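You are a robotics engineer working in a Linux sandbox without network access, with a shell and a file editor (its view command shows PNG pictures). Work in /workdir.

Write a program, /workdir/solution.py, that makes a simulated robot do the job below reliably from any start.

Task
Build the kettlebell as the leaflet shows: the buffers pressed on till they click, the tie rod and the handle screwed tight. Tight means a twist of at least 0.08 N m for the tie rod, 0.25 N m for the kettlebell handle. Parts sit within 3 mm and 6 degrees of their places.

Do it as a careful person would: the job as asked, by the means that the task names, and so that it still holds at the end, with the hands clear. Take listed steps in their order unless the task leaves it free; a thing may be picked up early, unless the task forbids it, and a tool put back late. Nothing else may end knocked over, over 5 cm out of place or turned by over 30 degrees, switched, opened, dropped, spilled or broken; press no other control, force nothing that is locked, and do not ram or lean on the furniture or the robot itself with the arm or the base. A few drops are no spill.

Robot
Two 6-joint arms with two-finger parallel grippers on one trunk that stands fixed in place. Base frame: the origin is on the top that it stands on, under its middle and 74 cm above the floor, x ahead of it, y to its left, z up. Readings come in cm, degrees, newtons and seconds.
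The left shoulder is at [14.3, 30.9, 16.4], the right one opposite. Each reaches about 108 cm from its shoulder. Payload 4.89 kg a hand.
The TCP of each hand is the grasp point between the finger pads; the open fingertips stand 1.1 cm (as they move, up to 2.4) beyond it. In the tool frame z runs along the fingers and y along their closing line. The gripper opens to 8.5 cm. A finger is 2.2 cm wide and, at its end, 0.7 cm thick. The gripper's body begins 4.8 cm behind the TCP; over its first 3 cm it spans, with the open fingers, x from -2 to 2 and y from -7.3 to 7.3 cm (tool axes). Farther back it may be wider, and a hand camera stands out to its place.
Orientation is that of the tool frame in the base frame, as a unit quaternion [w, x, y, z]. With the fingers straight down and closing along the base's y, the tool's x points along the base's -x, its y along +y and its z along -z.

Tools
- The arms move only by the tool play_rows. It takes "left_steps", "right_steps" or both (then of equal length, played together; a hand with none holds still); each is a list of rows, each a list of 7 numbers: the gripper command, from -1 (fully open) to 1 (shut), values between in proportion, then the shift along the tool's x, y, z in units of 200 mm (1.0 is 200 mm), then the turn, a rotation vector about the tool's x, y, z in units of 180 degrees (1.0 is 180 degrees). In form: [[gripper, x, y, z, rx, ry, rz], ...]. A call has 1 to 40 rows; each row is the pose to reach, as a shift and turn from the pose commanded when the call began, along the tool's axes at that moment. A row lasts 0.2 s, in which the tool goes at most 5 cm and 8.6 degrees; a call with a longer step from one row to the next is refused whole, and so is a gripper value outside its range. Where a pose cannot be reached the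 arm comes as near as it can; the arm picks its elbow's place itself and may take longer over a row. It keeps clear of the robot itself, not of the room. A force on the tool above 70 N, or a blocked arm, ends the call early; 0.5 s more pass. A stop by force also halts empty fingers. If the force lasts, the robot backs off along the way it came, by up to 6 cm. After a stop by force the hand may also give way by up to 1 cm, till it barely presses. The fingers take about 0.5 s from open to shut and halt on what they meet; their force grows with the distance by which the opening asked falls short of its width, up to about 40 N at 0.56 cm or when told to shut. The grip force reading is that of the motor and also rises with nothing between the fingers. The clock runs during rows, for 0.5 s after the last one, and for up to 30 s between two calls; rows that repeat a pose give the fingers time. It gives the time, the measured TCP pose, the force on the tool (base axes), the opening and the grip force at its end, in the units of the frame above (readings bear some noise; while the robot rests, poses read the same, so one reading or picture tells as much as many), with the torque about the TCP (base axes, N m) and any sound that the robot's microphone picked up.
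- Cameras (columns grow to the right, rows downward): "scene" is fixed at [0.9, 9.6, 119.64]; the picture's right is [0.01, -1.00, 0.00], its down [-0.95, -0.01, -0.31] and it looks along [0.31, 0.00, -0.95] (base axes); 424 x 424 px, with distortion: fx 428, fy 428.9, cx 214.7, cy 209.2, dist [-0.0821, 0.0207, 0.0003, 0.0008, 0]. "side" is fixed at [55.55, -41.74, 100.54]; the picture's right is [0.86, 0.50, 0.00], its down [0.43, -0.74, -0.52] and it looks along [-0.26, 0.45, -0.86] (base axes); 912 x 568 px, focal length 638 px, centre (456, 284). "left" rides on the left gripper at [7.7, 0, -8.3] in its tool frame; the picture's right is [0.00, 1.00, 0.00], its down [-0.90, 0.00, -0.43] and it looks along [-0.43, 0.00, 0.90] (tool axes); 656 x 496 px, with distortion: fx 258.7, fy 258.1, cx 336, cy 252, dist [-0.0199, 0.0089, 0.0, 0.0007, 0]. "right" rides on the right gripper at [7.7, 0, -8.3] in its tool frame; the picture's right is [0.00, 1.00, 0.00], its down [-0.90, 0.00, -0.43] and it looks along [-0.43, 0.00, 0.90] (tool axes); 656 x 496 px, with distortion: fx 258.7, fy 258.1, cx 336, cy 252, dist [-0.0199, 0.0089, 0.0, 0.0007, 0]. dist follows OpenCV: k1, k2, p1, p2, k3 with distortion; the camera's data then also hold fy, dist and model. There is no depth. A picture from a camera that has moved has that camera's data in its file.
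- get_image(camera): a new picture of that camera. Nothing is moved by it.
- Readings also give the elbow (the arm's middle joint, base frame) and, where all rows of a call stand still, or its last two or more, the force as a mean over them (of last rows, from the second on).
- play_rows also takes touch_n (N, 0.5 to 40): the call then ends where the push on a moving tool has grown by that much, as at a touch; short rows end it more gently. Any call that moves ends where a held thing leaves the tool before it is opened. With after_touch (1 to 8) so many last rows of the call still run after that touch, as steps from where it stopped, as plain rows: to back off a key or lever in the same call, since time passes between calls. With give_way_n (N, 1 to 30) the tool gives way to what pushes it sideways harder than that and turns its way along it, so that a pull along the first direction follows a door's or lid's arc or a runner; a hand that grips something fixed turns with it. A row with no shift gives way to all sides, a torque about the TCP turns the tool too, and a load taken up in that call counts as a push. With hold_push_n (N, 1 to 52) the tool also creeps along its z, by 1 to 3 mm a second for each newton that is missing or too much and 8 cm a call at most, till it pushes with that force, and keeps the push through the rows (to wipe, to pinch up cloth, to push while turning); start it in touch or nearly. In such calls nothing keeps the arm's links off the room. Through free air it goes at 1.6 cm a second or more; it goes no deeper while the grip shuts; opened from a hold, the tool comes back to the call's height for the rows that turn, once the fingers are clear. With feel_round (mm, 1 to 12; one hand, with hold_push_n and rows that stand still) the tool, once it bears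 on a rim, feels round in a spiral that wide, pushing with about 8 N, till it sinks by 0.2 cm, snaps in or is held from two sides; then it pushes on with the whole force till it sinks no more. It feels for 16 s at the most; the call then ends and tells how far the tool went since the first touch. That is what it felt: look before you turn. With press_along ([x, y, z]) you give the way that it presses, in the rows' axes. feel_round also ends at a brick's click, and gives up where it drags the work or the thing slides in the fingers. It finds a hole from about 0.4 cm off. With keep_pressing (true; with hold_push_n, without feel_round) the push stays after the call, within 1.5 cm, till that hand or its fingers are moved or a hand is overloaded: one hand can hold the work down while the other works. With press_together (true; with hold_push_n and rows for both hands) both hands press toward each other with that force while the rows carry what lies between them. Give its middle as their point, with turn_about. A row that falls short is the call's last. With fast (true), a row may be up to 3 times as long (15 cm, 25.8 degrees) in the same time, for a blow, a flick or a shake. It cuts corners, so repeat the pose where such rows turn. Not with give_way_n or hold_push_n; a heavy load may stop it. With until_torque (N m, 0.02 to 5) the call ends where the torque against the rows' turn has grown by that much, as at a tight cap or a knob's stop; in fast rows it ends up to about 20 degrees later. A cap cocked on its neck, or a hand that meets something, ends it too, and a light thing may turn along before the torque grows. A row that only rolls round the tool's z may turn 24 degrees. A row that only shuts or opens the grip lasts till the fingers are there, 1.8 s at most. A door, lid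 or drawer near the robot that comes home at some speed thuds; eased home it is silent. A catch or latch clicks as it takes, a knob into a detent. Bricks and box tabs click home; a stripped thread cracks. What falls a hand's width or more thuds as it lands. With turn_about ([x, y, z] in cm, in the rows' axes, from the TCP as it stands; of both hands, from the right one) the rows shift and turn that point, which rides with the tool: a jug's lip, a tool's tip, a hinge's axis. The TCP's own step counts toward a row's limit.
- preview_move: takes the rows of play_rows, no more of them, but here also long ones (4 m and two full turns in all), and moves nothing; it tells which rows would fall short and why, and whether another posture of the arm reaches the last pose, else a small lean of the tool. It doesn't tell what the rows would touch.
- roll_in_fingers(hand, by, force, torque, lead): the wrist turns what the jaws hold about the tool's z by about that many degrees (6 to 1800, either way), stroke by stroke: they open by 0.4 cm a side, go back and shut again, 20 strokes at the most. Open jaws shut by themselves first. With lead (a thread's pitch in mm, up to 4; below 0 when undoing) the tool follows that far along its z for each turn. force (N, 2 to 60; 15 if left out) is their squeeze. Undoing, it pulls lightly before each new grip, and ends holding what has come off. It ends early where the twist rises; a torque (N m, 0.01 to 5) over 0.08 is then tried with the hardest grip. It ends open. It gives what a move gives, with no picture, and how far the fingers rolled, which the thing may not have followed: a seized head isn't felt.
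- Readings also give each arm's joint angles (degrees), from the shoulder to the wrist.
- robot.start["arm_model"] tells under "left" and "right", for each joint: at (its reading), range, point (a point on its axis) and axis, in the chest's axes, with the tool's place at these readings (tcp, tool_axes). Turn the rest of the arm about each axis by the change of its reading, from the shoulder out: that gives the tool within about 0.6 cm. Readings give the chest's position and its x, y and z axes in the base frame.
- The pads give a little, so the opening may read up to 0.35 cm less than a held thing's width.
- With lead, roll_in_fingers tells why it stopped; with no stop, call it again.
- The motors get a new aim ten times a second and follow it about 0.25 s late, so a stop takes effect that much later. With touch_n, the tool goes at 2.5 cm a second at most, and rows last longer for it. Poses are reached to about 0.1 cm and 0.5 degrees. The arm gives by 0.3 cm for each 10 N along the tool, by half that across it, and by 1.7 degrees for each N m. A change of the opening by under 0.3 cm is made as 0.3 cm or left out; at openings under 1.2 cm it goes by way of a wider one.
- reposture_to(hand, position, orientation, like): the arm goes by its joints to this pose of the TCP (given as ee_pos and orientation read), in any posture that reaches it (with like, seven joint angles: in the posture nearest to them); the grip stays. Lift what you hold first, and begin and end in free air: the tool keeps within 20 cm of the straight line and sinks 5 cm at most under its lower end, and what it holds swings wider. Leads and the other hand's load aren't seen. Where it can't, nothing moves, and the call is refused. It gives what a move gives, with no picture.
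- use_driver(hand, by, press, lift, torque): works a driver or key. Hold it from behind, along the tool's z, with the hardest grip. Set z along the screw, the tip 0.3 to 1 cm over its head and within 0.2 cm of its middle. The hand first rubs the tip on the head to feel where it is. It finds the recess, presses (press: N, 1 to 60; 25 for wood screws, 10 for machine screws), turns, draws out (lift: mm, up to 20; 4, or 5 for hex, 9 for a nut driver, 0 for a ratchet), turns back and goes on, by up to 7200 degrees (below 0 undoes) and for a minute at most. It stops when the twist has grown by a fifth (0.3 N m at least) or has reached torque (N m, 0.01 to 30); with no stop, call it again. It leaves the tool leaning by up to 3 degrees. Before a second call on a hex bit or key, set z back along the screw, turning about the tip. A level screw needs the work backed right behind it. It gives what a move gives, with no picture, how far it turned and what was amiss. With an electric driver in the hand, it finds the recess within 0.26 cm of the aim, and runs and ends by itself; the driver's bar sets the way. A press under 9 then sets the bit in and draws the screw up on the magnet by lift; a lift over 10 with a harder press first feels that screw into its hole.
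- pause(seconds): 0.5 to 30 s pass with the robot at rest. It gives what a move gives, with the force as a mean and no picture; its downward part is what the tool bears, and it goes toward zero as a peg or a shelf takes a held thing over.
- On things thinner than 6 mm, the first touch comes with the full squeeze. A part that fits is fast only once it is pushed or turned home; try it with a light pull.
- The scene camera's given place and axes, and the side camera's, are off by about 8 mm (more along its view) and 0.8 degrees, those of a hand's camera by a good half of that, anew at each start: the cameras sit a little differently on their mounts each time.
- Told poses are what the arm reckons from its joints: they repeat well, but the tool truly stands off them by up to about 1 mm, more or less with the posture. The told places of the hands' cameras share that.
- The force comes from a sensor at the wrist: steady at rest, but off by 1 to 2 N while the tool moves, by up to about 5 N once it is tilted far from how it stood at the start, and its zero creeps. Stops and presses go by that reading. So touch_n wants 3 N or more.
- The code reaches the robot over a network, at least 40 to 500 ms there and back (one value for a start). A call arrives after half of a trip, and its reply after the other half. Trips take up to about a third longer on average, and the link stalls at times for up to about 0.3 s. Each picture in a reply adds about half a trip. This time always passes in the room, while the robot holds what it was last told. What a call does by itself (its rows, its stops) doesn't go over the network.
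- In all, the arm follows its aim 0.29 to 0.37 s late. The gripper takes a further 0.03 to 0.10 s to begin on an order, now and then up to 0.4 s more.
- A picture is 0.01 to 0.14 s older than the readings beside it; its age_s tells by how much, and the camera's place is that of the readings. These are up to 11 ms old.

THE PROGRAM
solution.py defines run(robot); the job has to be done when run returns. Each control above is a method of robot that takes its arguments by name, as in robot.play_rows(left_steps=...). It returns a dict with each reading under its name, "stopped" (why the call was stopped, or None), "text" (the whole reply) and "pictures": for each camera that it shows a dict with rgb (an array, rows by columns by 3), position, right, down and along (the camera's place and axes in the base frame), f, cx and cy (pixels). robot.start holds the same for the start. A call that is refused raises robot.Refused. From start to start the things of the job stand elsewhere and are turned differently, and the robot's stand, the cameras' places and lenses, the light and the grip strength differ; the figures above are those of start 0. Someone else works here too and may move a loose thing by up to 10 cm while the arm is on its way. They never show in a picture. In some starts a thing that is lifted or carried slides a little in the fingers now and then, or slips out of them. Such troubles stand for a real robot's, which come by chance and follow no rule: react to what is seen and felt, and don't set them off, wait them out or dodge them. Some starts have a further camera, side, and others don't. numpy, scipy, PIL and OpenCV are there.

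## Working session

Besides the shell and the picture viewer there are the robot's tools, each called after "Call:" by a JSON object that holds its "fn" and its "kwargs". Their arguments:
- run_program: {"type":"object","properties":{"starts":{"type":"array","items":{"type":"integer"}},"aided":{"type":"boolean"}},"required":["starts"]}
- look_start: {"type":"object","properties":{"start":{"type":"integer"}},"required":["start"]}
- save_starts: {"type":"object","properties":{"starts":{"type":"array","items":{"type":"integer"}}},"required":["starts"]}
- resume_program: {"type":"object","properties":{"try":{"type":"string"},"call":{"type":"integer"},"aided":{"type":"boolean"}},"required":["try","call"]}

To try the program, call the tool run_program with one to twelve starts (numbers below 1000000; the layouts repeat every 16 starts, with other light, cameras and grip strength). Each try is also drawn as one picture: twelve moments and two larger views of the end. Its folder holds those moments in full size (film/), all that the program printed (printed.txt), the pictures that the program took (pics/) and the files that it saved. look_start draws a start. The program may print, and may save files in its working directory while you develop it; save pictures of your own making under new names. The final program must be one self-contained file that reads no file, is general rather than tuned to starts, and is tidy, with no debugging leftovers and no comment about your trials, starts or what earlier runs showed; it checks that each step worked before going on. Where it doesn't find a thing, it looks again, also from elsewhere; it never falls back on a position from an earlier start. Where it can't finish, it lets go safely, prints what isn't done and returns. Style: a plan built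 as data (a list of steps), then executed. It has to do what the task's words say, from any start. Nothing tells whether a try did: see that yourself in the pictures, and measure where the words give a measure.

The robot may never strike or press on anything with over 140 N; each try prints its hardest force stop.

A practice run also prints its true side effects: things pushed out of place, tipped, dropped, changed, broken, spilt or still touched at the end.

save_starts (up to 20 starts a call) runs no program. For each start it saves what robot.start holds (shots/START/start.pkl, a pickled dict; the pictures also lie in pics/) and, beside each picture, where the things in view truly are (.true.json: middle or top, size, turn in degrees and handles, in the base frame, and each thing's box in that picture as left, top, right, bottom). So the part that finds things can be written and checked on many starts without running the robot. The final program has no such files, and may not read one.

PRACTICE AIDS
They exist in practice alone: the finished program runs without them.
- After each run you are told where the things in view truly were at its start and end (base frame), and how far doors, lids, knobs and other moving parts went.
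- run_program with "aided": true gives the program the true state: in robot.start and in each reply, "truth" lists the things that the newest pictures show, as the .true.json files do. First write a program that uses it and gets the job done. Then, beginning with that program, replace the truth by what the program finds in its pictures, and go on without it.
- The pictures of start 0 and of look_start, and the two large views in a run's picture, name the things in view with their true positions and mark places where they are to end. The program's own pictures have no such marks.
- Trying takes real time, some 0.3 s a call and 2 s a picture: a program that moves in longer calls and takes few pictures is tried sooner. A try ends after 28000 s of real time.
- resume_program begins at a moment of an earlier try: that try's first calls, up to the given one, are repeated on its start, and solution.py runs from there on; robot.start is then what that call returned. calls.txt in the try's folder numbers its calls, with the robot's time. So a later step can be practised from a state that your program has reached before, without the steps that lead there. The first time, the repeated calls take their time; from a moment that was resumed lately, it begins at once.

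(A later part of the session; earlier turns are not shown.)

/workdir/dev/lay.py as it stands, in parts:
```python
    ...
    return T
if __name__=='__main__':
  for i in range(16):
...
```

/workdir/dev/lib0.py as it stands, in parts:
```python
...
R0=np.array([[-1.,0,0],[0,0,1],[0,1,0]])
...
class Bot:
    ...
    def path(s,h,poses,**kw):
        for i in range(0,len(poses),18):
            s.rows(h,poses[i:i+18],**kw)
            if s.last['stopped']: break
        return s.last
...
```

```bash
cd /workdir; cat runs/003_start9/printed.txt | cut -c1-420 | head -120; ls runs/003_start9 runs/003_start9/pics | head -90; head runs/003_start9/calls.txt | cut -c1-300
```

```text
['Refused', '__class__', '__copy__', '__deepcopy__', '__delattr__', '__dict__', '__dir__', '__doc__', '__eq__', '__firstlineno__', '__format__', '__ge__', '__getattr__', '__getattribute__', '__getstate__', '__gt__', '__hash__', '__init__', '__init_subclass__', '__le__', '__lt__', '__module__', '__ne__', '__new__', '__reduce__', '__reduce_ex__', '__repr__', '__setattr__', '__sizeof__', '__static_attributes__', '__str_
[-21.  -26.2 109.   83.   89.9 -21. ] [-21.045 -26.214 109.042  83.043  89.918 -21.045] [39.022 40.277 35.282] [39.02 40.31 35.26]
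[33.9 13.1 79.3 92.5 90.1 33.9] [33.85  13.073 79.318 92.486 90.064 33.85 ] [47.388  1.905 31.97 ] [47.4   1.87 31.98]
t: 1.4
left_ee_pos: [37.96, 29.99, 32.02]
left_orientation: [-0.001, 0.0, 1.0, 0.001]
left_force: [-0.6, 0.5, -0.9]
left_torque: [-0.09, -0.08, 0.02]
left_width: 8.51
left_grip_force: 0.1
left_joint angles: [-2.4, -24.6, 0.0, 112.9, 88.1, 90.1, -2.4]
left_elbow: [-11.7, 40.59, 55.01]
right_ee_pos: [47.4, 1.87, 31.98]
right_orientation: [0.001, 0.0, 1.0, -0.001]
right_force: [-0.3, 0.0, 0.2]
right_torque: [0.0, -0.04, 0.0]
right_width: 8.51
right_grip_force: 0.1
right_joint angles: [33.9, 13.1, 0.0, 79.3, 92.5, 90.1, 33.9]
right_elbow: [13.59, -35.99, 57.81]
left joints allow a turn about the tool's z of: [170.0, -170.0]
chest position: [-0.0, -0.01, 16.4]
chest axes: [[1.0, 0.0, 0.0], [0.0, 1.0, 0.0], [0.0, 0.0, 1.0]] dict_keys(['stopped', 'text', 't', 'left_ee_pos', 'left_orientation', 'left_force', 'left_torque', 'left_width', 'left_grip_force', 'left_joint angles', 'left_elbow', 'right_ee_pos', 'right_orientation', 'right_force', 'right_torque', 'right_width', 'right_grip_force', 'right_joint angles', 'right_elbow', "left joints allow a turn about the tool's z of",
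taken dict_keys(['stopped', 'text', 'taken', 'truth', 'pictures']) dict_keys(['left']) 0.7367019653320312
{'stopped': None, 'text': "left hand would fall short: row 1, 2 (row 1: the arm would meet the robot's body; short by 7.9 cm and 0.0 degrees; no clear posture reaches the last pose from here)", 'left hand would fall short': "row 1, 2 (row 1: the arm would meet the robot's body; short by 7.9 cm and 0.0 degrees; no clear posture reaches the last pose from here)", 'truth': [{'name': 'kettlebell base', 'centre': [34.1, -
leaf t=3.4 right p=[52.03  0.03 27.04] z=[ 0.418  0.002 -0.908] yaw=0.0 F=[-0.8, -0.3, 0.6] T=[0.02, -0.05, 0.01] w=8.51 g=0.0 stop=None [("right joints allow a turn about the tool's z of", [140.0, -200.0])]
   cam [ 7.8    0.083 -8.311] [-0.431 -0.001  0.902] [0.001 1.    0.002] [ 35.5   9.7  99.3 129.7 104.   32.9] [ 35.418   9.73   99.306 129.655 103.926  32.873]
base_a t=5.2 right p=[37.96 -0.49 23.86] z=[ 0.006 -0.004 -1.   ] yaw=-0.0 F=[0.7, -0.3, -0.2] T=[0.05, 0.09, 0.0] w=8.51 g=0.0 stop=None [("right joints allow a turn about the tool's z of", [130.0, -210.0])]
   cam [ 7.73   0.047 -8.357] [-0.428  0.     0.904] [-0.001  1.    -0.001] [ 37.7   3.9 102.  106.1  90.4  37.8] [ 37.773   3.966 101.968 106.066  90.392  37.773]
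base_b t=7.1 right p=[36.01 -0.44 10.94] z=[ 0.     0.002 -1.   ] yaw=-0.1 F=[0.5, -0.3, -0.1] T=[0.05, 0.06, 0.02] w=8.51 g=0.1 stop=None [("right joints allow a turn about the tool's z of", [130.0, -210.0])]
   cam [ 7.8    0.061 -8.35 ] [-0.431  0.     0.903] [0.001 1.    0.   ] [ 39.   10.5 115.6 126.1  89.9  39.1] [ 38.971  10.494 115.543 126.109  89.911  39.085]
base_c t=10.5 right p=[33.99  4.   11.08] z=[ 0.003  0.003 -1.   ] yaw=90.3 F=[0.4, -1.1, 0.0] T=[0.17, 0.04, 0.01] w=8.51 g=0.1 stop=None [("right joints allow a turn about the tool's z of", [220.0, -130.0])]
   cam [ 7.636  0.09  -8.312] [-0.431 -0.001  0.902] [-0.002  1.     0.   ] [ 44.3  13.5 111.6 125.4  90.  -46. ] [ 44.269  13.529 111.465 125.223  89.996 -46.055]
base_d t=12.2 right p=[34.09  3.99 21.99] z=[-0.006  0.    -1.   ] yaw=89.6 F=[0.2, -0.1, -1.2] T=[0.02, 0.03, 0.0] w=8.51 g=0.0 stop=None [("right joints allow a turn about the tool's z of", [220.0, -130.0])]
   cam [ 7.621  0.074 -8.39 ] [-0.429  0.001  0.903] [ 0.001  1.    -0.001] [ 44.1   6.8 101.6 108.2  89.8 -45.5] [ 44.081   6.855 101.534 108.157  89.774 -45.514]
rod_a t=14.2 right p=[ 31.   -13.48  22.03] z=[ 0.003  0.    -1.   ] yaw=90.2 F=[0.3, 0.0, -0.2] T=[0.02, 0.06, 0.0] w=8.51 g=0.0 stop=None [("right joints allow a turn about the tool's z of", [230.0, -110.0])]
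   cam [ 7.58   0.068 -8.35 ] [-0.427  0.001  0.904] [ 0.     1.    -0.001] [ 28.1 -16.7 122.9 106.3  90.1 -62. ] [ 28.124 -16.714 122.858 106.287  90.076 -62.038]
rod_b t=15.7 right p=[ 31.   -18.49  21.97] z=[ 0.001 -0.001 -1.   ] yaw=90.2 F=[0.3, 0.2, -0.1] T=[-0.03, 0.06, 0.0] w=8.51 g=0.1 stop=None [("right joints allow a turn about the tool's z of", [240.0, -100.0])]
   cam [ 7.592  0.08  -8.329] [-0.428  0.     0.904] [ 0.  1. -0.] [ 20.4 -22.8 126.7 104.   90.1 -69.8] [ 20.337 -22.784 126.692 103.956  90.104 -69.825]
shell_a t=19.1 right p=[ 41.02 -25.05  22.03] z=[-0.006  0.002 -1.   ] yaw=-0.0 F=[0.1, -0.1, -0.1] T=[0.01, -0.01, 0.01] w=8.51 g=0.1 stop=None [("right joints allow a turn about the tool's z of", [170.0, -180.0])]
   cam [ 7.76   0.027 -8.314] [-0.43  -0.     0.903] [0.001 1.    0.001] [  5.5 -14.9 121.5 106.3  89.8   5.5] [  5.583 -14.9   121.476 106.246  89.853   5.583]
shell_b t=22.6 right p=[ 40.95 -30.05  16.  ] z=[ 0.006  0.003 -1.   ] yaw=89.8 F=[0.2, 0.1, 0.1] T=[0.0, 0.02, 0.0] w=8.51 g=0.1 stop=None [("right joints allow a turn about the tool's z of", [260.0, -80.0])]
   cam [ 7.617  0.081 -8.352] [-0.428 -0.     0.904] [-0.002  1.    -0.001] [ -2.4 -14.9 131.1 116.5  89.9 -92.2] [ -2.518 -14.863 131.107 116.561  89.824 -92.356]
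handle_a t=26.0 right p=[ 45.   -41.95  22.07] z=[ 0.002 -0.006 -1.   ] yaw=-0.3 F=[0.3, 0.1, -0.4] T=[-0.01, 0.05, 0.0] w=8.51 g=0.0 stop=None [("right joints allow a turn about the tool's z of", [190.0, -150.0])]
   cam [ 7.754  0.114 -8.316] [-0.428 -0.003  0.904] [0.001 1.    0.003] [-19.8 -14.9 121.6 106.8  90.4 -19.4] [-19.834 -14.977 121.618 106.865  90.285 -19.491]
handle_b t=27.7 right p=[ 45.   -42.03  11.93] z=[-0.008  0.002 -1.   ] yaw=0.3 F=[-0.1, -0.1, 0.2] T=[0.01, -0.03, 0.0] w=8.51 g=0.1 stop=None [("right joints allow a turn about the tool's z of", [190.0, -150.0])]
   cam [ 7.807  0.093 -8.348] [-0.432 -0.001  0.902] [-0.     1.     0.001] [-20.1  -7.3 132.1 124.4  90.  -20.4] [-20.106  -7.264 132.021 124.287  90.051 -20.449]
handle_c t=31.1 right p=[ 41.97 -42.01  12.07] z=[ 0.001  0.004 -1.   ] yaw=90.0 F=[0.4, 0.2, -0.1] T=[-0.02, 0.06, 0.0] w=8.51 g=0.0 stop=None [("right joints allow a turn about the tool's z of", [280.0, -60.0])]
   cam [ 7.575  0.048 -8.312] [-0.428 -0.     0.904] [-0.002  1.    -0.001] [ -22.   -12.7  136.2  123.5   89.8 -112. ] [ -22.073  -12.753  136.153  123.384   89.744 -112.073]
handle_d t=37.5 right p=[ 42.08 -41.99  12.07] z=[ 0.006  0.    -1.   ] yaw=-89.8 F=[0.7, -0.3, -0.2] T=[0.04, 0.09, 0.01] w=8.51 g=0.0 stop=None [("right joints allow a turn about the tool's z of", [100.0, -240.0])]
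   cam [ 7.76  -0.041 -8.29 ] [-0.431 -0.002  0.902] [0.001 1.    0.002] [-21.8 -12.6 136.2 123.8  89.9  68. ] [-21.873 -12.681 136.199 123.819  89.879  67.965]
up t=41.0 right p=[ 42.02 -42.03  29.95] z=[ 0.     0.002 -1.   ] yaw=-0.0 F=[0.3, -0.4, -0.5] T=[0.06, 0.03, 0.0] w=8.51 g=0.0 stop=None [("right joints allow a turn about the tool's z of", [190.0, -150.0])]
   cam [ 7.75   0.067 -8.28 ] [-0.43  -0.001  0.903] [-0.001  1.     0.   ] [-21.9 -21.7 114.2  92.5  89.9 -21.9] [-21.965 -21.719 114.242  92.48   89.894 -21.965]
car_a t=43.0 left p=[42.   20.36 19.89] z=[-0.002  0.004 -1.   ] yaw=-0.0 F=[-0.5, 0.5, -0.9] T=[-0.06, -0.08, -0.02] w=8.51 g=0.1 stop=None [("left joints allow a turn about the tool's z of", [180.0, -160.0])]
   cam [ 7.577  0.043 -8.325] [-0.431 -0.003  0.902] [0.001 1.    0.003] [ 12.5  -9.  120.3 111.2  90.2  12.6] [ 12.528  -8.944 120.284 111.179  90.199  12.528]
car_b t=44.7 left p=[41.06 20.46 10.05] z=[ 0.  0. -1.] yaw=-0.0 F=[0.0, 1.6, 0.0] T=[-0.21, -0.02, 0.01] w=8.51 g=0.0 stop=None [("left joints allow a turn about the tool's z of", [180.0, -160.0])]
   cam [ 7.58  0.   -8.27] [-0.43   0.     0.903] [0.001 1.    0.   ] [ 12.6  -2.2 131.1 128.9  90.   12.6] [ 12.56   -2.156 131.063 128.907  90.     12.56 ]
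car_c t=48.1 left p=[38.97 20.95  9.99] z=[ 0.006 -0.003 -1.   ] yaw=-90.0 F=[-0.1, 0.5, -0.1] T=[-0.07, -0.01, -0.01] w=8.51 g=0.0 stop=None [("left joints allow a turn about the tool's z of", [90.0, -250.0])]
   cam [ 7.726  0.137 -8.341] [-0.432 -0.001  0.902] [0.003 1.    0.002] [ 12.4  -5.3 134.1 129.1  89.8 -77.6] [ 12.465  -5.321 134.169 129.2    89.912 -77.534]
w_a t=51.6 left p=[32.98 33.03 11.05] z=[-0.004 -0.    -1.   ] yaw=0.3 F=[0.3, 0.1, -0.6] T=[-0.04, 0.04, 0.01] w=8.51 g=0.1 stop=None [("left joints allow a turn about the tool's z of", [160.0, -180.0])]
   cam [ 7.563  0.015 -8.31 ] [-0.43   0.     0.903] [-0.  1. -0.] [ -9.7 -26.7 145.8 119.   90.   -9.3] [ -9.692 -26.631 145.794 118.937  90.038  -9.348]
buf_a t=53.6 left p=[30.99 15.96 11.  ] z=[ 0.002  0.002 -1.   ] yaw=-0.2 F=[-0.1, 1.0, -0.3] T=[-0.16, -0.02, 0.0] w=8.51 g=0.1 stop=None [("left joints allow a turn about the tool's z of", [200.0, -150.0])]
   cam [ 7.623  0.006 -8.285] [-0.429 -0.003  0.903] [0.    1.    0.003] [ 24.5 -11.3 137.  125.8  90.2  24.3] [ 24.494 -11.276 137.002 125.784  90.152  24.264]
buf_b t=55.0 left p=[28.94 16.    4.02] z=[-0.    -0.002 -1.   ] yaw=-0.2 F=[0.3, 1.2, -0.3] T=[-0.18, 0.01, 0.01] w=8.51 g=0.1 stop=None [("left joints allow a turn about the tool's z of", [200.0, -150.0])]
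   cam [ 7.58   0.003 -8.29 ] [-0.43   0.     0.903] [0. 1. 0.] [ 25.8  -3.5 144.8 141.4  90.   25.6] [ 25.765  -3.433 144.779 141.395  89.897  25.536]
up2 t=57.3 left p=[29.05 16.02 24.97] z=[ 0.004 -0.004 -1.   ] yaw=-0.2 F=[0.5, 0.1, -0.8] T=[-0.03, 0.07, 0.01] w=8.51 g=0.1 stop=None [("left joints allow a turn about the tool's z of", [200.0, -150.0])]
   cam [ 7.547 -0.024 -8.33 ] [-0.427  0.001  0.904] [ 0.     1.    -0.001] [ 25.6 -23.2 122.5  99.5  89.9  25.4] [ 25.644 -23.273 122.559  99.592  89.892  25.415]
runs/003_start9:
base_a.pkl
base_b.pkl
base_c.pkl
base_d.pkl
buf_a.pkl
buf_b.pkl
calls.txt
car_a.pkl
car_b.pkl
car_c.pkl
film
film.png
handle_a.pkl
handle_b.pkl
handle_c.pkl
handle_d.pkl
leaf.pkl
pics
printed.txt
rod_a.pkl
rod_b.pkl
shell_a.pkl
shell_b.pkl
solution.py
up.pkl
up2.pkl
w_a.pkl

runs/003_start9/pics:
000_left.json
000_left.png
000_right.json
000_right.png
000_scene.json
000_scene.png
000_side.json
000_side.png
002_left.json
002_left.png
005_right.json
005_right.png
008_right.json
008_right.png
010_right.json
010_right.png
013_right.json
013_right.png
015_right.json
015_right.png
017_right.json
017_right.png
020_right.json
020_right.png
022_right.json
022_right.png
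025_right.json
025_right.png
027_right.json
027_right.png
030_right.json
030_right.png
032_right.json
032_right.png
036_right.json
036_right.png
039_right.json
039_right.png
041_left.json
041_left.png
043_left.json
043_left.png
046_left.json
046_left.png
048_left.json
048_left.png
051_left.json
051_left.png
053_left.json
053_left.png
055_left.json
055_left.png
1 1.4 s play_rows
2 1.5 s get_image
3 1.8 s preview_move
4 3.4 s play_rows
5 3.5 s get_image
6 5.2 s play_rows
7 5.4 s get_image
8 7.1 s play_rows
9 7.2 s get_image
10 10.5 s play_rows
```

View /workdir/runs/003_start9/film.png

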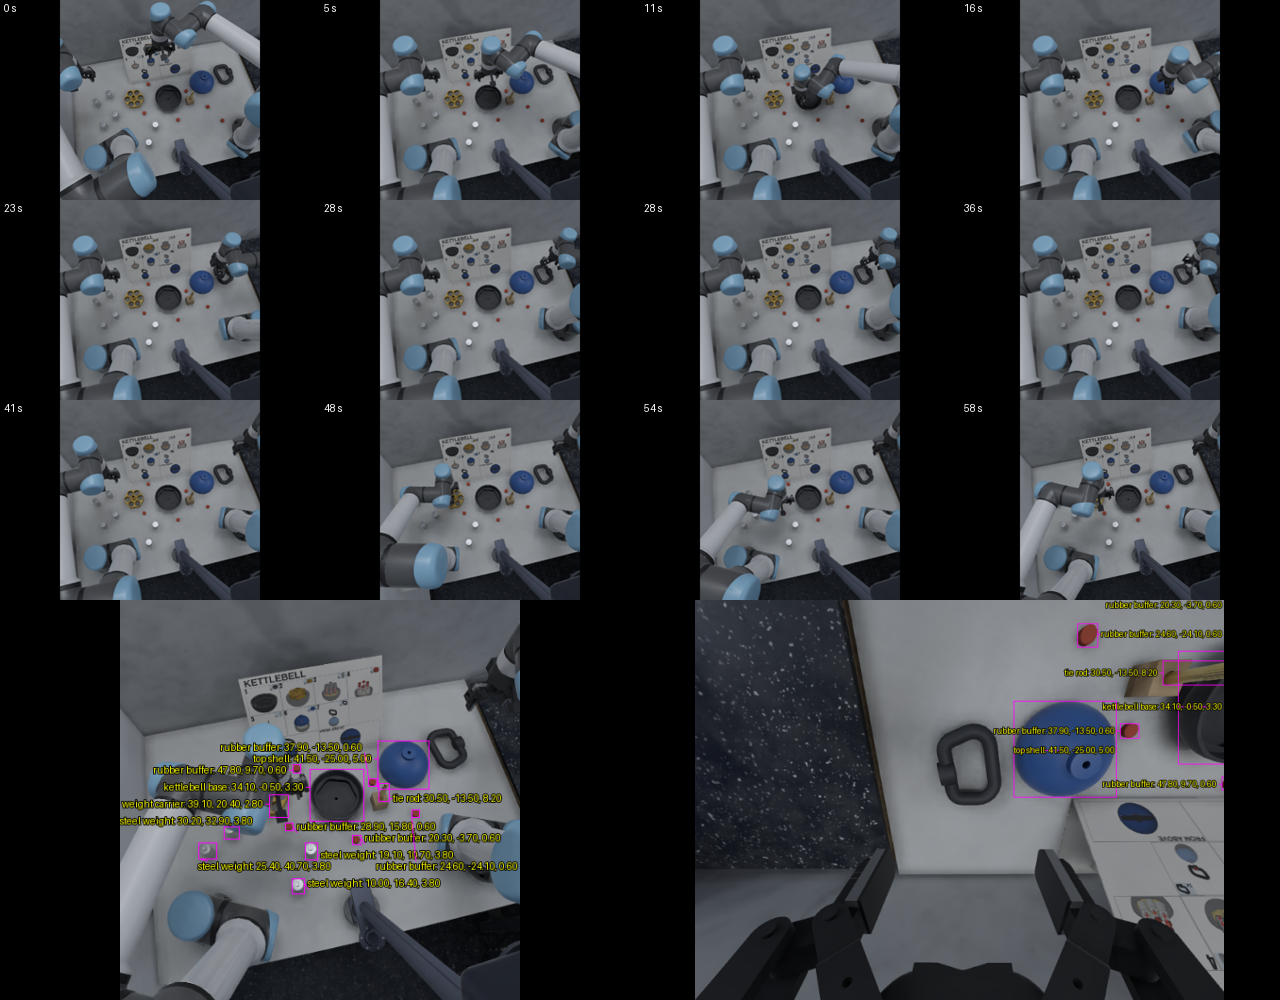

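```bash
cd /workdir; cat > dev/view.py <<'E'
import pickle,sys,cv2,numpy as np
def load(run,n): return pickle.load(open(f'/workdir/runs/{run}/{n}.pkl','rb'))
def bgr(p,g=1.0):
    return (255*np.clip(p['rgb'][:,:,::-1]/255.*g,0,1)**0.75).astype(np.uint8)
def sheet(ims,cols,out):
    h=max(i.shape[0] for i in ims);w=max(i.shape[1] for i in ims)
    ims=[cv2.copyMakeBorder(i,0,h-i.shape[0],0,w-i.shape[1],0) for i in ims]
    while len(ims)%cols: ims.append(ims[0]*0)
    cv2.imwrite(out,np.vstack([np.hstack(ims[r:r+cols]) for r in range(0,len(ims),cols)]))
if __name__=='__main__':
    run,cols,out=sys.argv[1:4]
    ims=[]
    for n in sys.argv[4:]:
        im=bgr(load(run,n)['pic']).copy();cv2.putText(im,n,(5,im.shape[0]-8),0,0.6,(0,255,255),1);ims.append(im)
    sheet(ims,int(cols),'/workdir/dev/'+out)
E
python3 dev/view.py 003_start9 3 a.png base_b base_c base_d rod_a rod_b shell_b handle_b handle_c handle_d; python3 dev/view.py 003_start9 3 b.png car_b car_c w_a buf_a buf_b leaf
python3 -c "
import sys;sys.path.insert(0,'dev')
from view import *
cv2.imwrite('dev/c.png',cv2.resize(bgr(load('003_start9','leaf')['pic'])[::-1,::-1],None,fx=2.4,fy=2.4,interpolation=cv2.INTER_CUBIC))"
```

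```text
(no output)
```

View /workdir/dev/a.png

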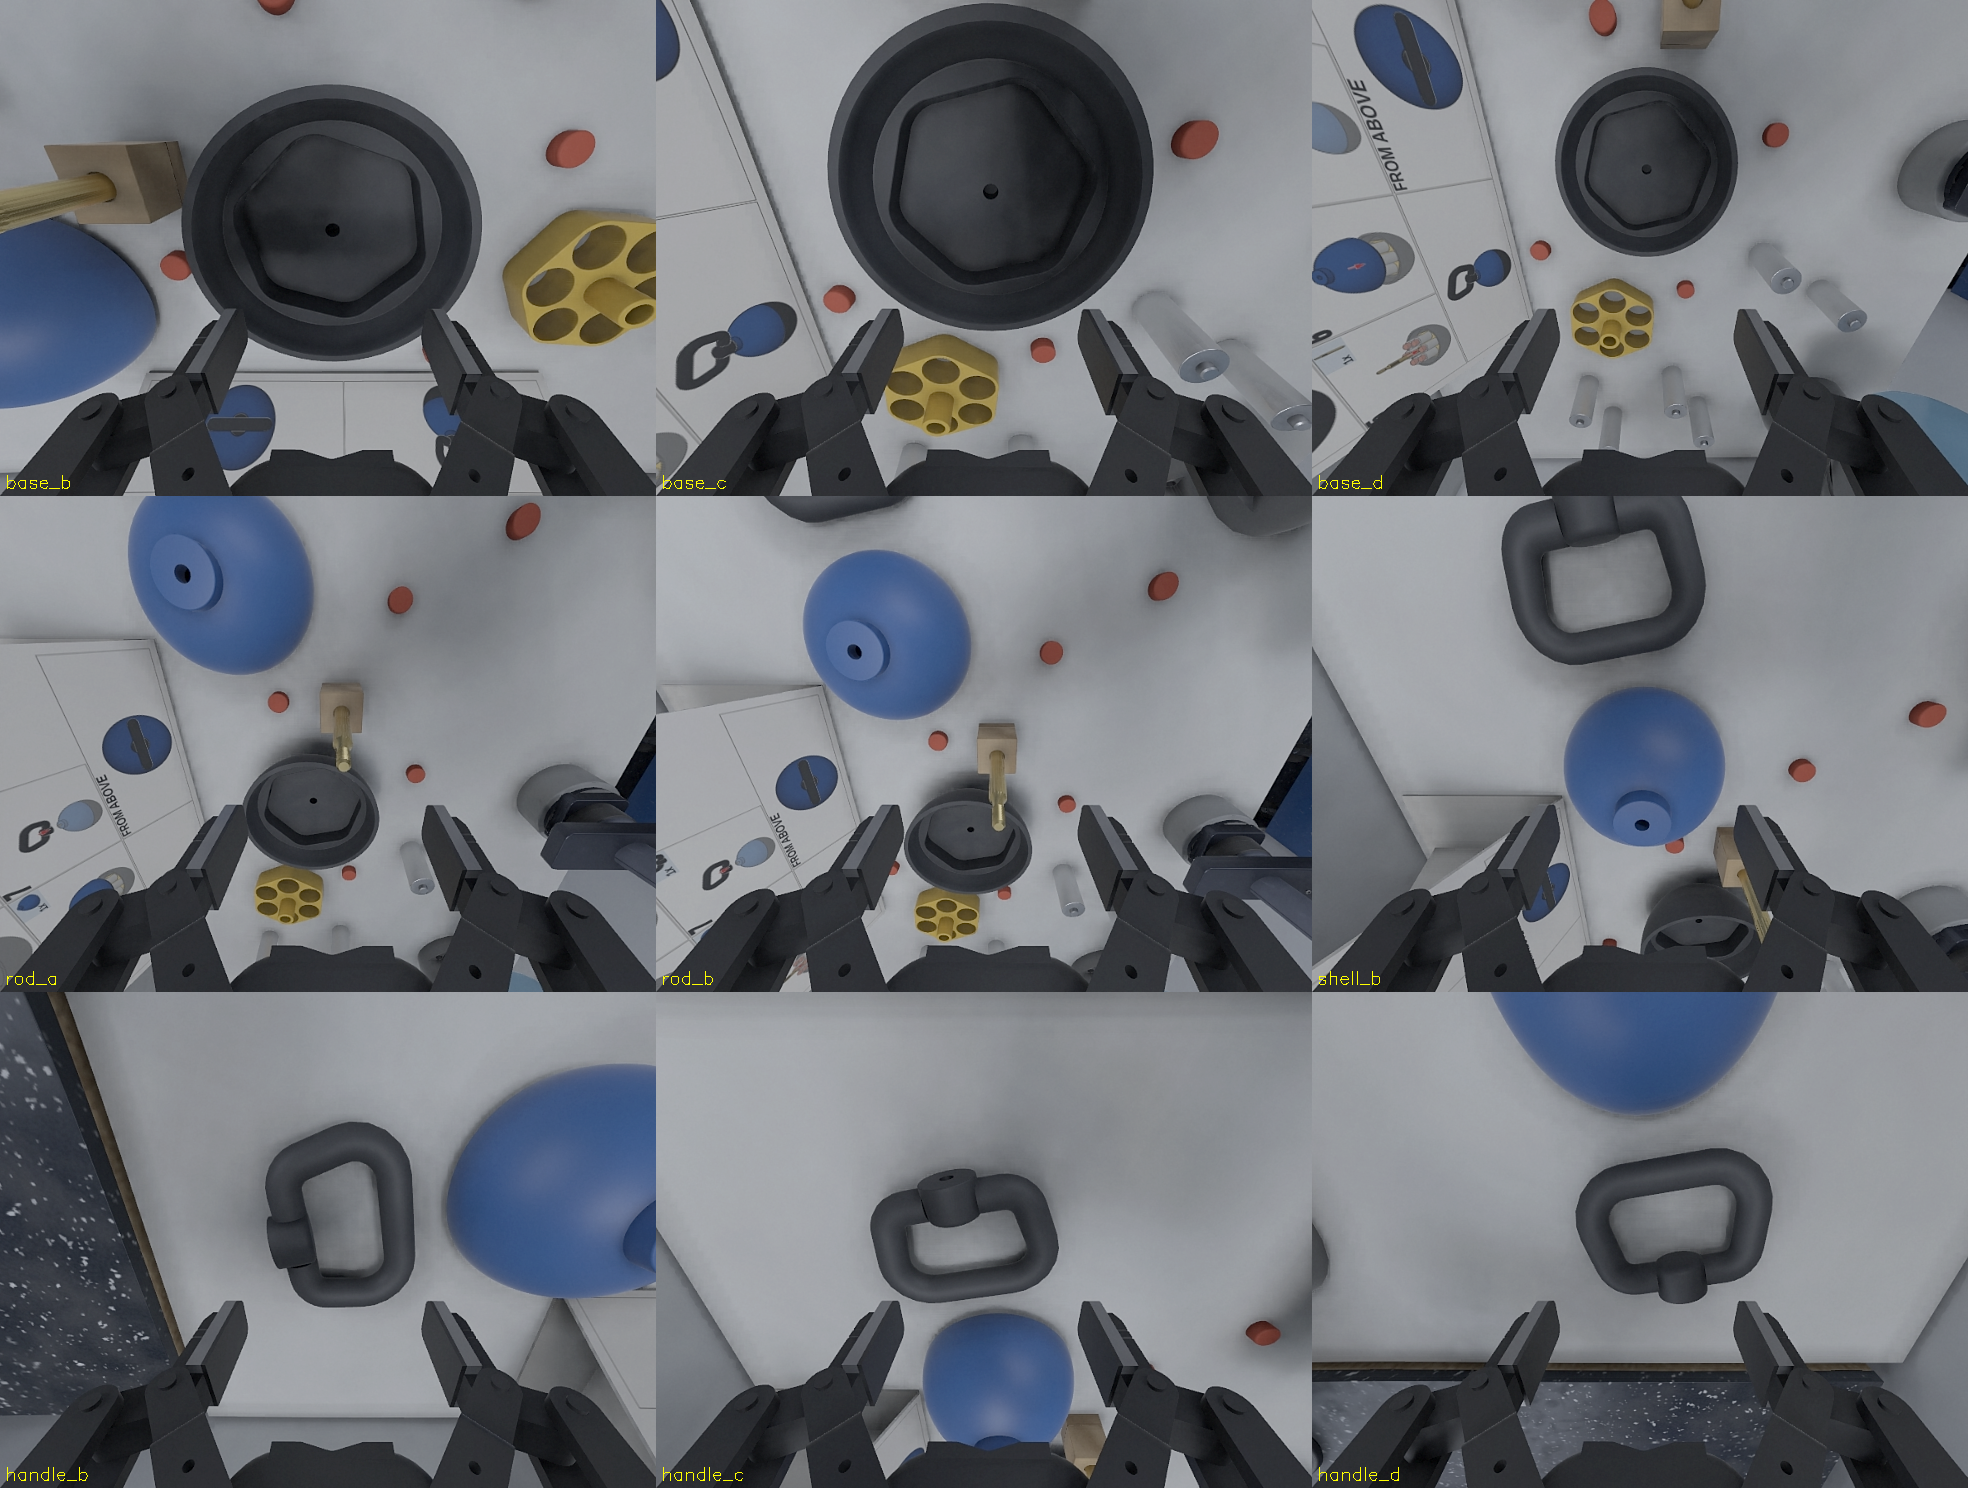

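View /workdir/dev/b.png

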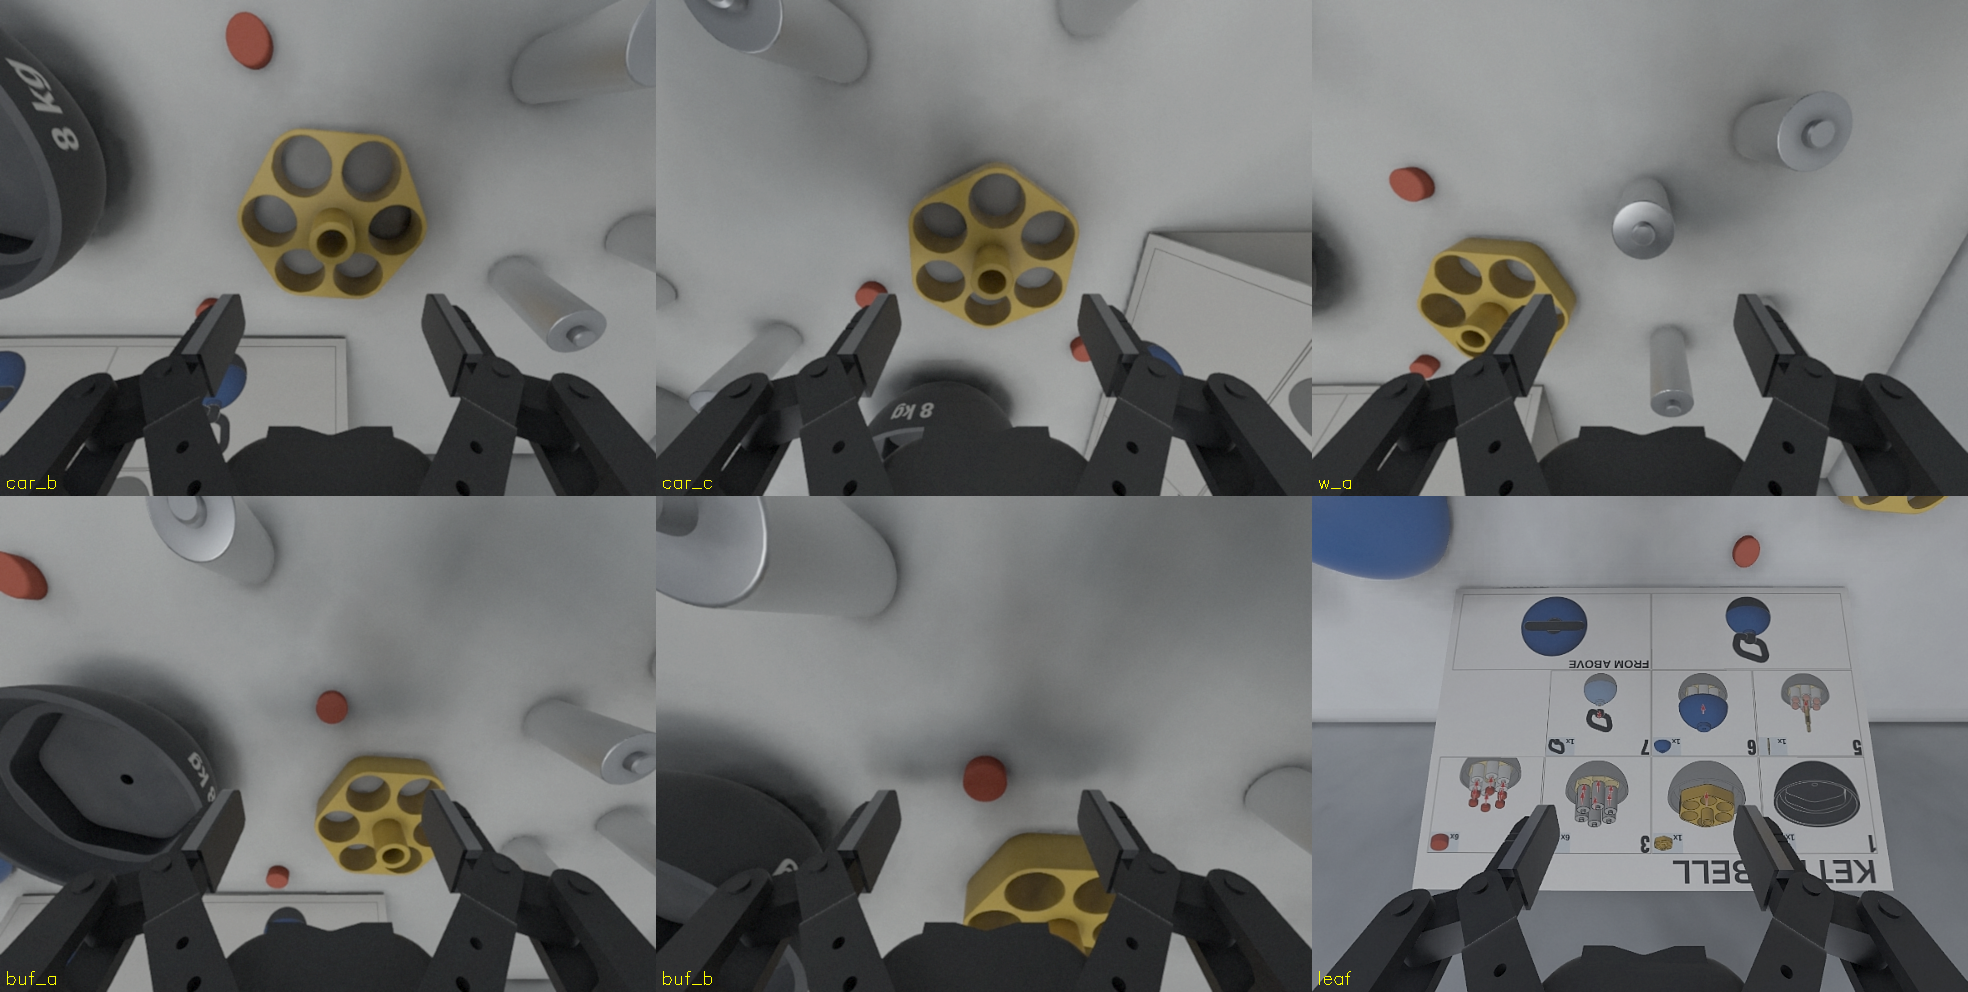

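View /workdir/dev/c.png

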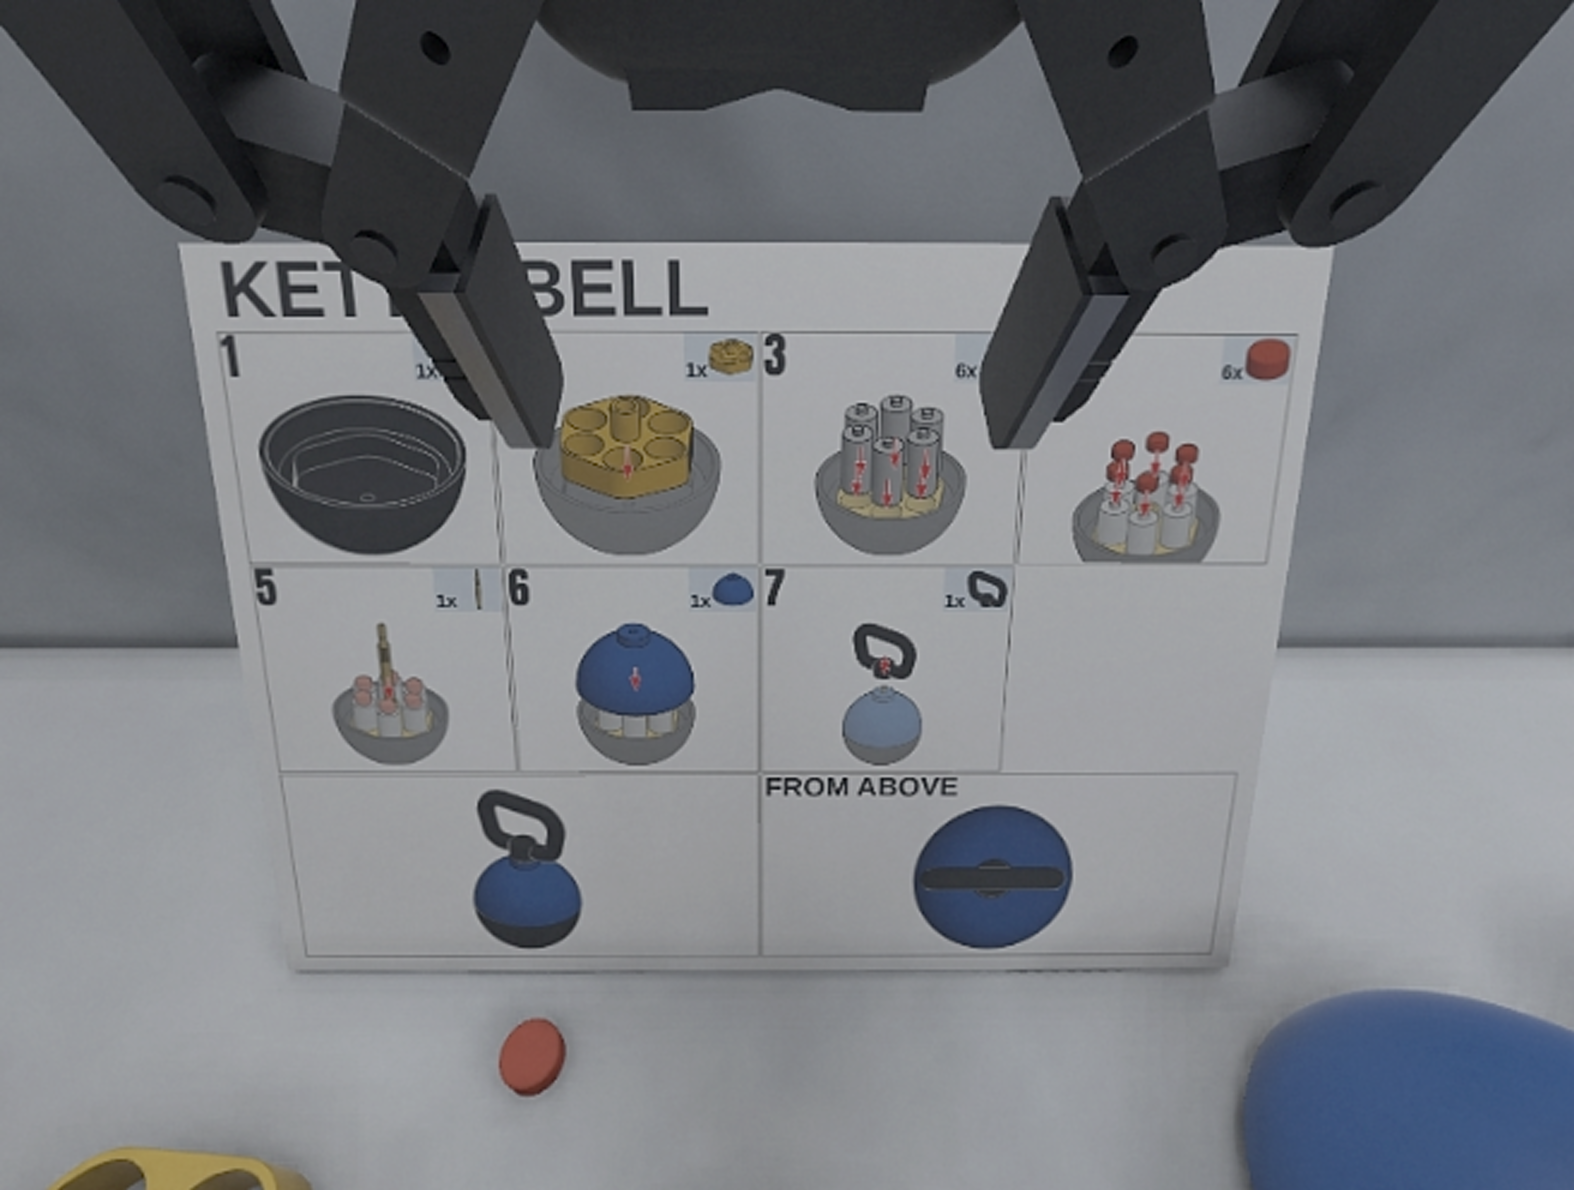

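```bash
cd /workdir; cat > dev/vis0.py <<'E'
import numpy as np, cv2, pickle, math
from scipy.spatial.transform import Rotation as Rot
from scipy.optimize import least_squares
from scipy import ndimage as ndi
np.set_printoptions(precision=3,suppress=True,linewidth=170)
class View:
    def __init__(s,pic,mount=np.zeros(6)):
        s.pic=pic;s.rgb=pic['rgb'].astype(np.float32)
        s.R0=np.array([pic['right'],pic['down'],pic['along']],float).T
        u,_,vt=np.linalg.svd(s.R0);s.R0=u@vt
        s.c0=np.array(pic['position'],float)
        s.f=np.array([pic['f'],pic.get('fy',pic['f'])]);s.pp=np.array([pic['cx'],pic['cy']]);s.k=np.array(pic.get('dist',np.zeros(5)),float)
        s.set(mount)
    def set(s,m):
        s.c=s.c0+s.R0@m[:3];s.R=s.R0@Rot.from_rotvec(np.radians(m[3:6])).as_matrix();return s
    def project(s,P):
        Q=(np.asarray(P,float)-s.c)@s.R;x=Q[...,0]/Q[...,2];y=Q[...,1]/Q[...,2];r=x*x+y*y;k=s.k
        g=1+r*(k[0]+r*(k[1]+r*k[4]))
        return np.stack([x*g+2*k[2]*x*y+k[3]*(r+2*x*x),y*g+k[2]*(r+2*y*y)+2*k[3]*x*y],-1)*s.f+s.pp
    def ray(s,uv):
        uv=np.asarray(uv,float);K=np.array([[s.f[0],0,s.pp[0]],[0,s.f[1],s.pp[1]],[0,0,1]])
        xy=cv2.undistortPoints(uv.reshape(-1,1,2),K,s.k).reshape(uv.shape)
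        return np.concatenate([xy,np.ones(uv.shape[:-1]+(1,))],-1)@s.R.T
    def plane(s,uv,z):
        d=s.ray(uv);return s.c+d*((z-s.c[2])/d[...,2:])
    def rect(s,c,z,half,res):
        g=np.arange(-half,half,res);X,Y=np.meshgrid(-g,-g,indexing='ij')
        uv=s.project(np.stack([X+c[0],Y+c[1],X*0+z],-1)).astype(np.float32)
        return cv2.remap(s.rgb,uv[...,0],uv[...,1],cv2.INTER_CUBIC)
def load(run,n): return pickle.load(open(f'/workdir/runs/{run}/{n}.pkl','rb'))
def sample(img,uv):
    uv=uv.astype(np.float32);return cv2.remap(img,uv[...,0],uv[...,1],cv2.INTER_LINEAR,borderMode=cv2.BORDER_REPLICATE)
def circle(c,r,n=90):
    a=np.linspace(0,2*np.pi,n,endpoint=False);return np.array(c,float)+r*np.stack([np.cos(a),np.sin(a),0*a],-1)
def edges(v,P,span,closed=True):
    uv=v.project(P);t=np.roll(uv,-1,0)-np.roll(uv,1,0);t/=np.linalg.norm(t,axis=1)[:,None];n=np.stack([t[:,1],-t[:,0]],-1)
    s=np.arange(-span-1,span+1.01,0.25)
    img=np.log(cv2.GaussianBlur(v.rgb,(0,0),0.6)+25)
    img=cv2.GaussianBlur(v.rgb,(0,0),0.6)
    prof=sum(sample(img,uv[:,None]+n[:,None]*s[None,:,None]+t[:,None]*o) for o in(-1,0,1))/3
    g=np.linalg.norm(ndi.gaussian_filter1d(prof,2,axis=1,order=1),axis=2)
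    k=g[:,4:-4].argmax(1)+4;i=np.arange(len(k));a,b,c=g[i,k-1],g[i,k],g[i,k+1]
    off=s[k]+0.25*0.5*(a-c)/(a-2*b+c-1e-9)
    ok=(b>a)&(b>c)&(uv[:,0]>3)&(uv[:,0]<652)&(uv[:,1]>3)&(uv[:,1]<492)&(b>0.3)
    return (uv+n*off[:,None])[ok],b[ok]
def show(img,g=1): return (255*np.clip(img[:,:,::-1]/255.*g,0,1)**0.7).astype(np.uint8).copy()
def overlay(v,curves,centre,half,zoom,g=1):
    u=v.project(centre).astype(int);x0,y0=u-half
    Mx=np.array([[zoom,0,-x0*zoom],[0,zoom,-y0*zoom]],float)
    im=show(cv2.warpAffine(v.rgb,Mx,(2*half*zoom,)*2,flags=cv2.INTER_CUBIC),g)
    for P in curves:
        uv=v.project(P) if P.shape[-1]==3 else P
        for q in (uv-[x0,y0])*zoom: cv2.circle(im,(int(round(q[0])),int(round(q[1]))),1,(0,255,0) if P.shape[-1]==3 else (0,0,255),-1)
    return im
E
cat > dev/m1.py <<'E'
import sys;sys.path.insert(0,'/workdir/dev')
from vis0 import *;from view import sheet
run='003_start9'
def bundle(names,feats,free_z,links=()):
    V={n:View(load(run,n)['pic']) for n in names}
    keys=list(feats);m=np.zeros(6);F=np.array([feats[k][0] for k in keys],float);F0=F.copy()
    for span in(9,7,5,3,2,1.5):
        E=[(V[n].set(m),i,edges(V[n].set(m),circle(F[i,:3],F[i,3]),span)[0]) for i,k in enumerate(keys) for n in feats[k][1]]
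        def res(x):
            m=x[:6];F=x[6:].reshape(-1,4);out=[m[:3]/3,m[3:]/3]
            for v,i,uv in E:
                v.set(m);P=v.plane(uv,F[i,2]);d=np.linalg.norm(P-v.c,axis=1)
                out.append((np.linalg.norm(P[:,:2]-F[i,:2],axis=1)-F[i,3])*258/d)
            out.append((F[:,2]-F0[:,2])*np.array([0.3 if k in free_z else 300 for k in keys]))
            out.append((F[:,3]-F0[:,3])*(30 if span>3 else 0.1))
            return np.concatenate(out)
        r=least_squares(res,np.r_[m,F.ravel()],loss='cauchy',f_scale=max(0.3,span/5));m=r.x[:6];F=r.x[6:].reshape(-1,4)
    print('mount',m,'med',np.median(abs(r.fun)))
    for k,f in zip(keys,F):print(k,f)
    return V,m,dict(zip(keys,F))
if __name__=='__main__':
    V,m,F=bundle(['base_a','base_b','base_c','base_d','rod_a','rod_b','shell_a','shell_b'],
      {'rim':([34.1,-.5,6.6,8.2],['base_a','base_b','base_c','base_d','rod_a']),
       'boss':([41.5,-25,9.9,2.2],['shell_a','shell_b','rod_a','rod_b']),
       'buf':([24.6,-24.1,1.2,1.2],['rod_a','rod_b']),
       'buf2':([20.3,-3.7,1.2,1.2],['base_c','base_d']),
       },['boss','buf','buf2','rim'])
    ims=[]
    for n in('base_b','base_c'):
        for z in(1.5,4):
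            im=show(V[n].rect(F['rim'],z,9,0.03),2.2);ims.append(im)
    for n in('shell_a','shell_b'):ims.append(overlay(V[n],[circle(F['boss'][:3],F['boss'][3])],F['boss'][:3],60,5))
    sheet(ims,3,'/workdir/dev/a.png')
    np.save('/workdir/dev/m9r.npy',m)
E
python3 dev/m1.py
```

```text
mount [ 0.147 -0.549 -0.607 -0.266 -0.215  0.059] med 0.1303961716779104
rim [33.983 -0.532  6.686  8.191]
boss [ 41.34  -25.055   9.894   2.148]
buf [ 24.504 -24.149   0.786   1.256]
buf2 [20.324 -3.683  1.173  1.23 ]
```

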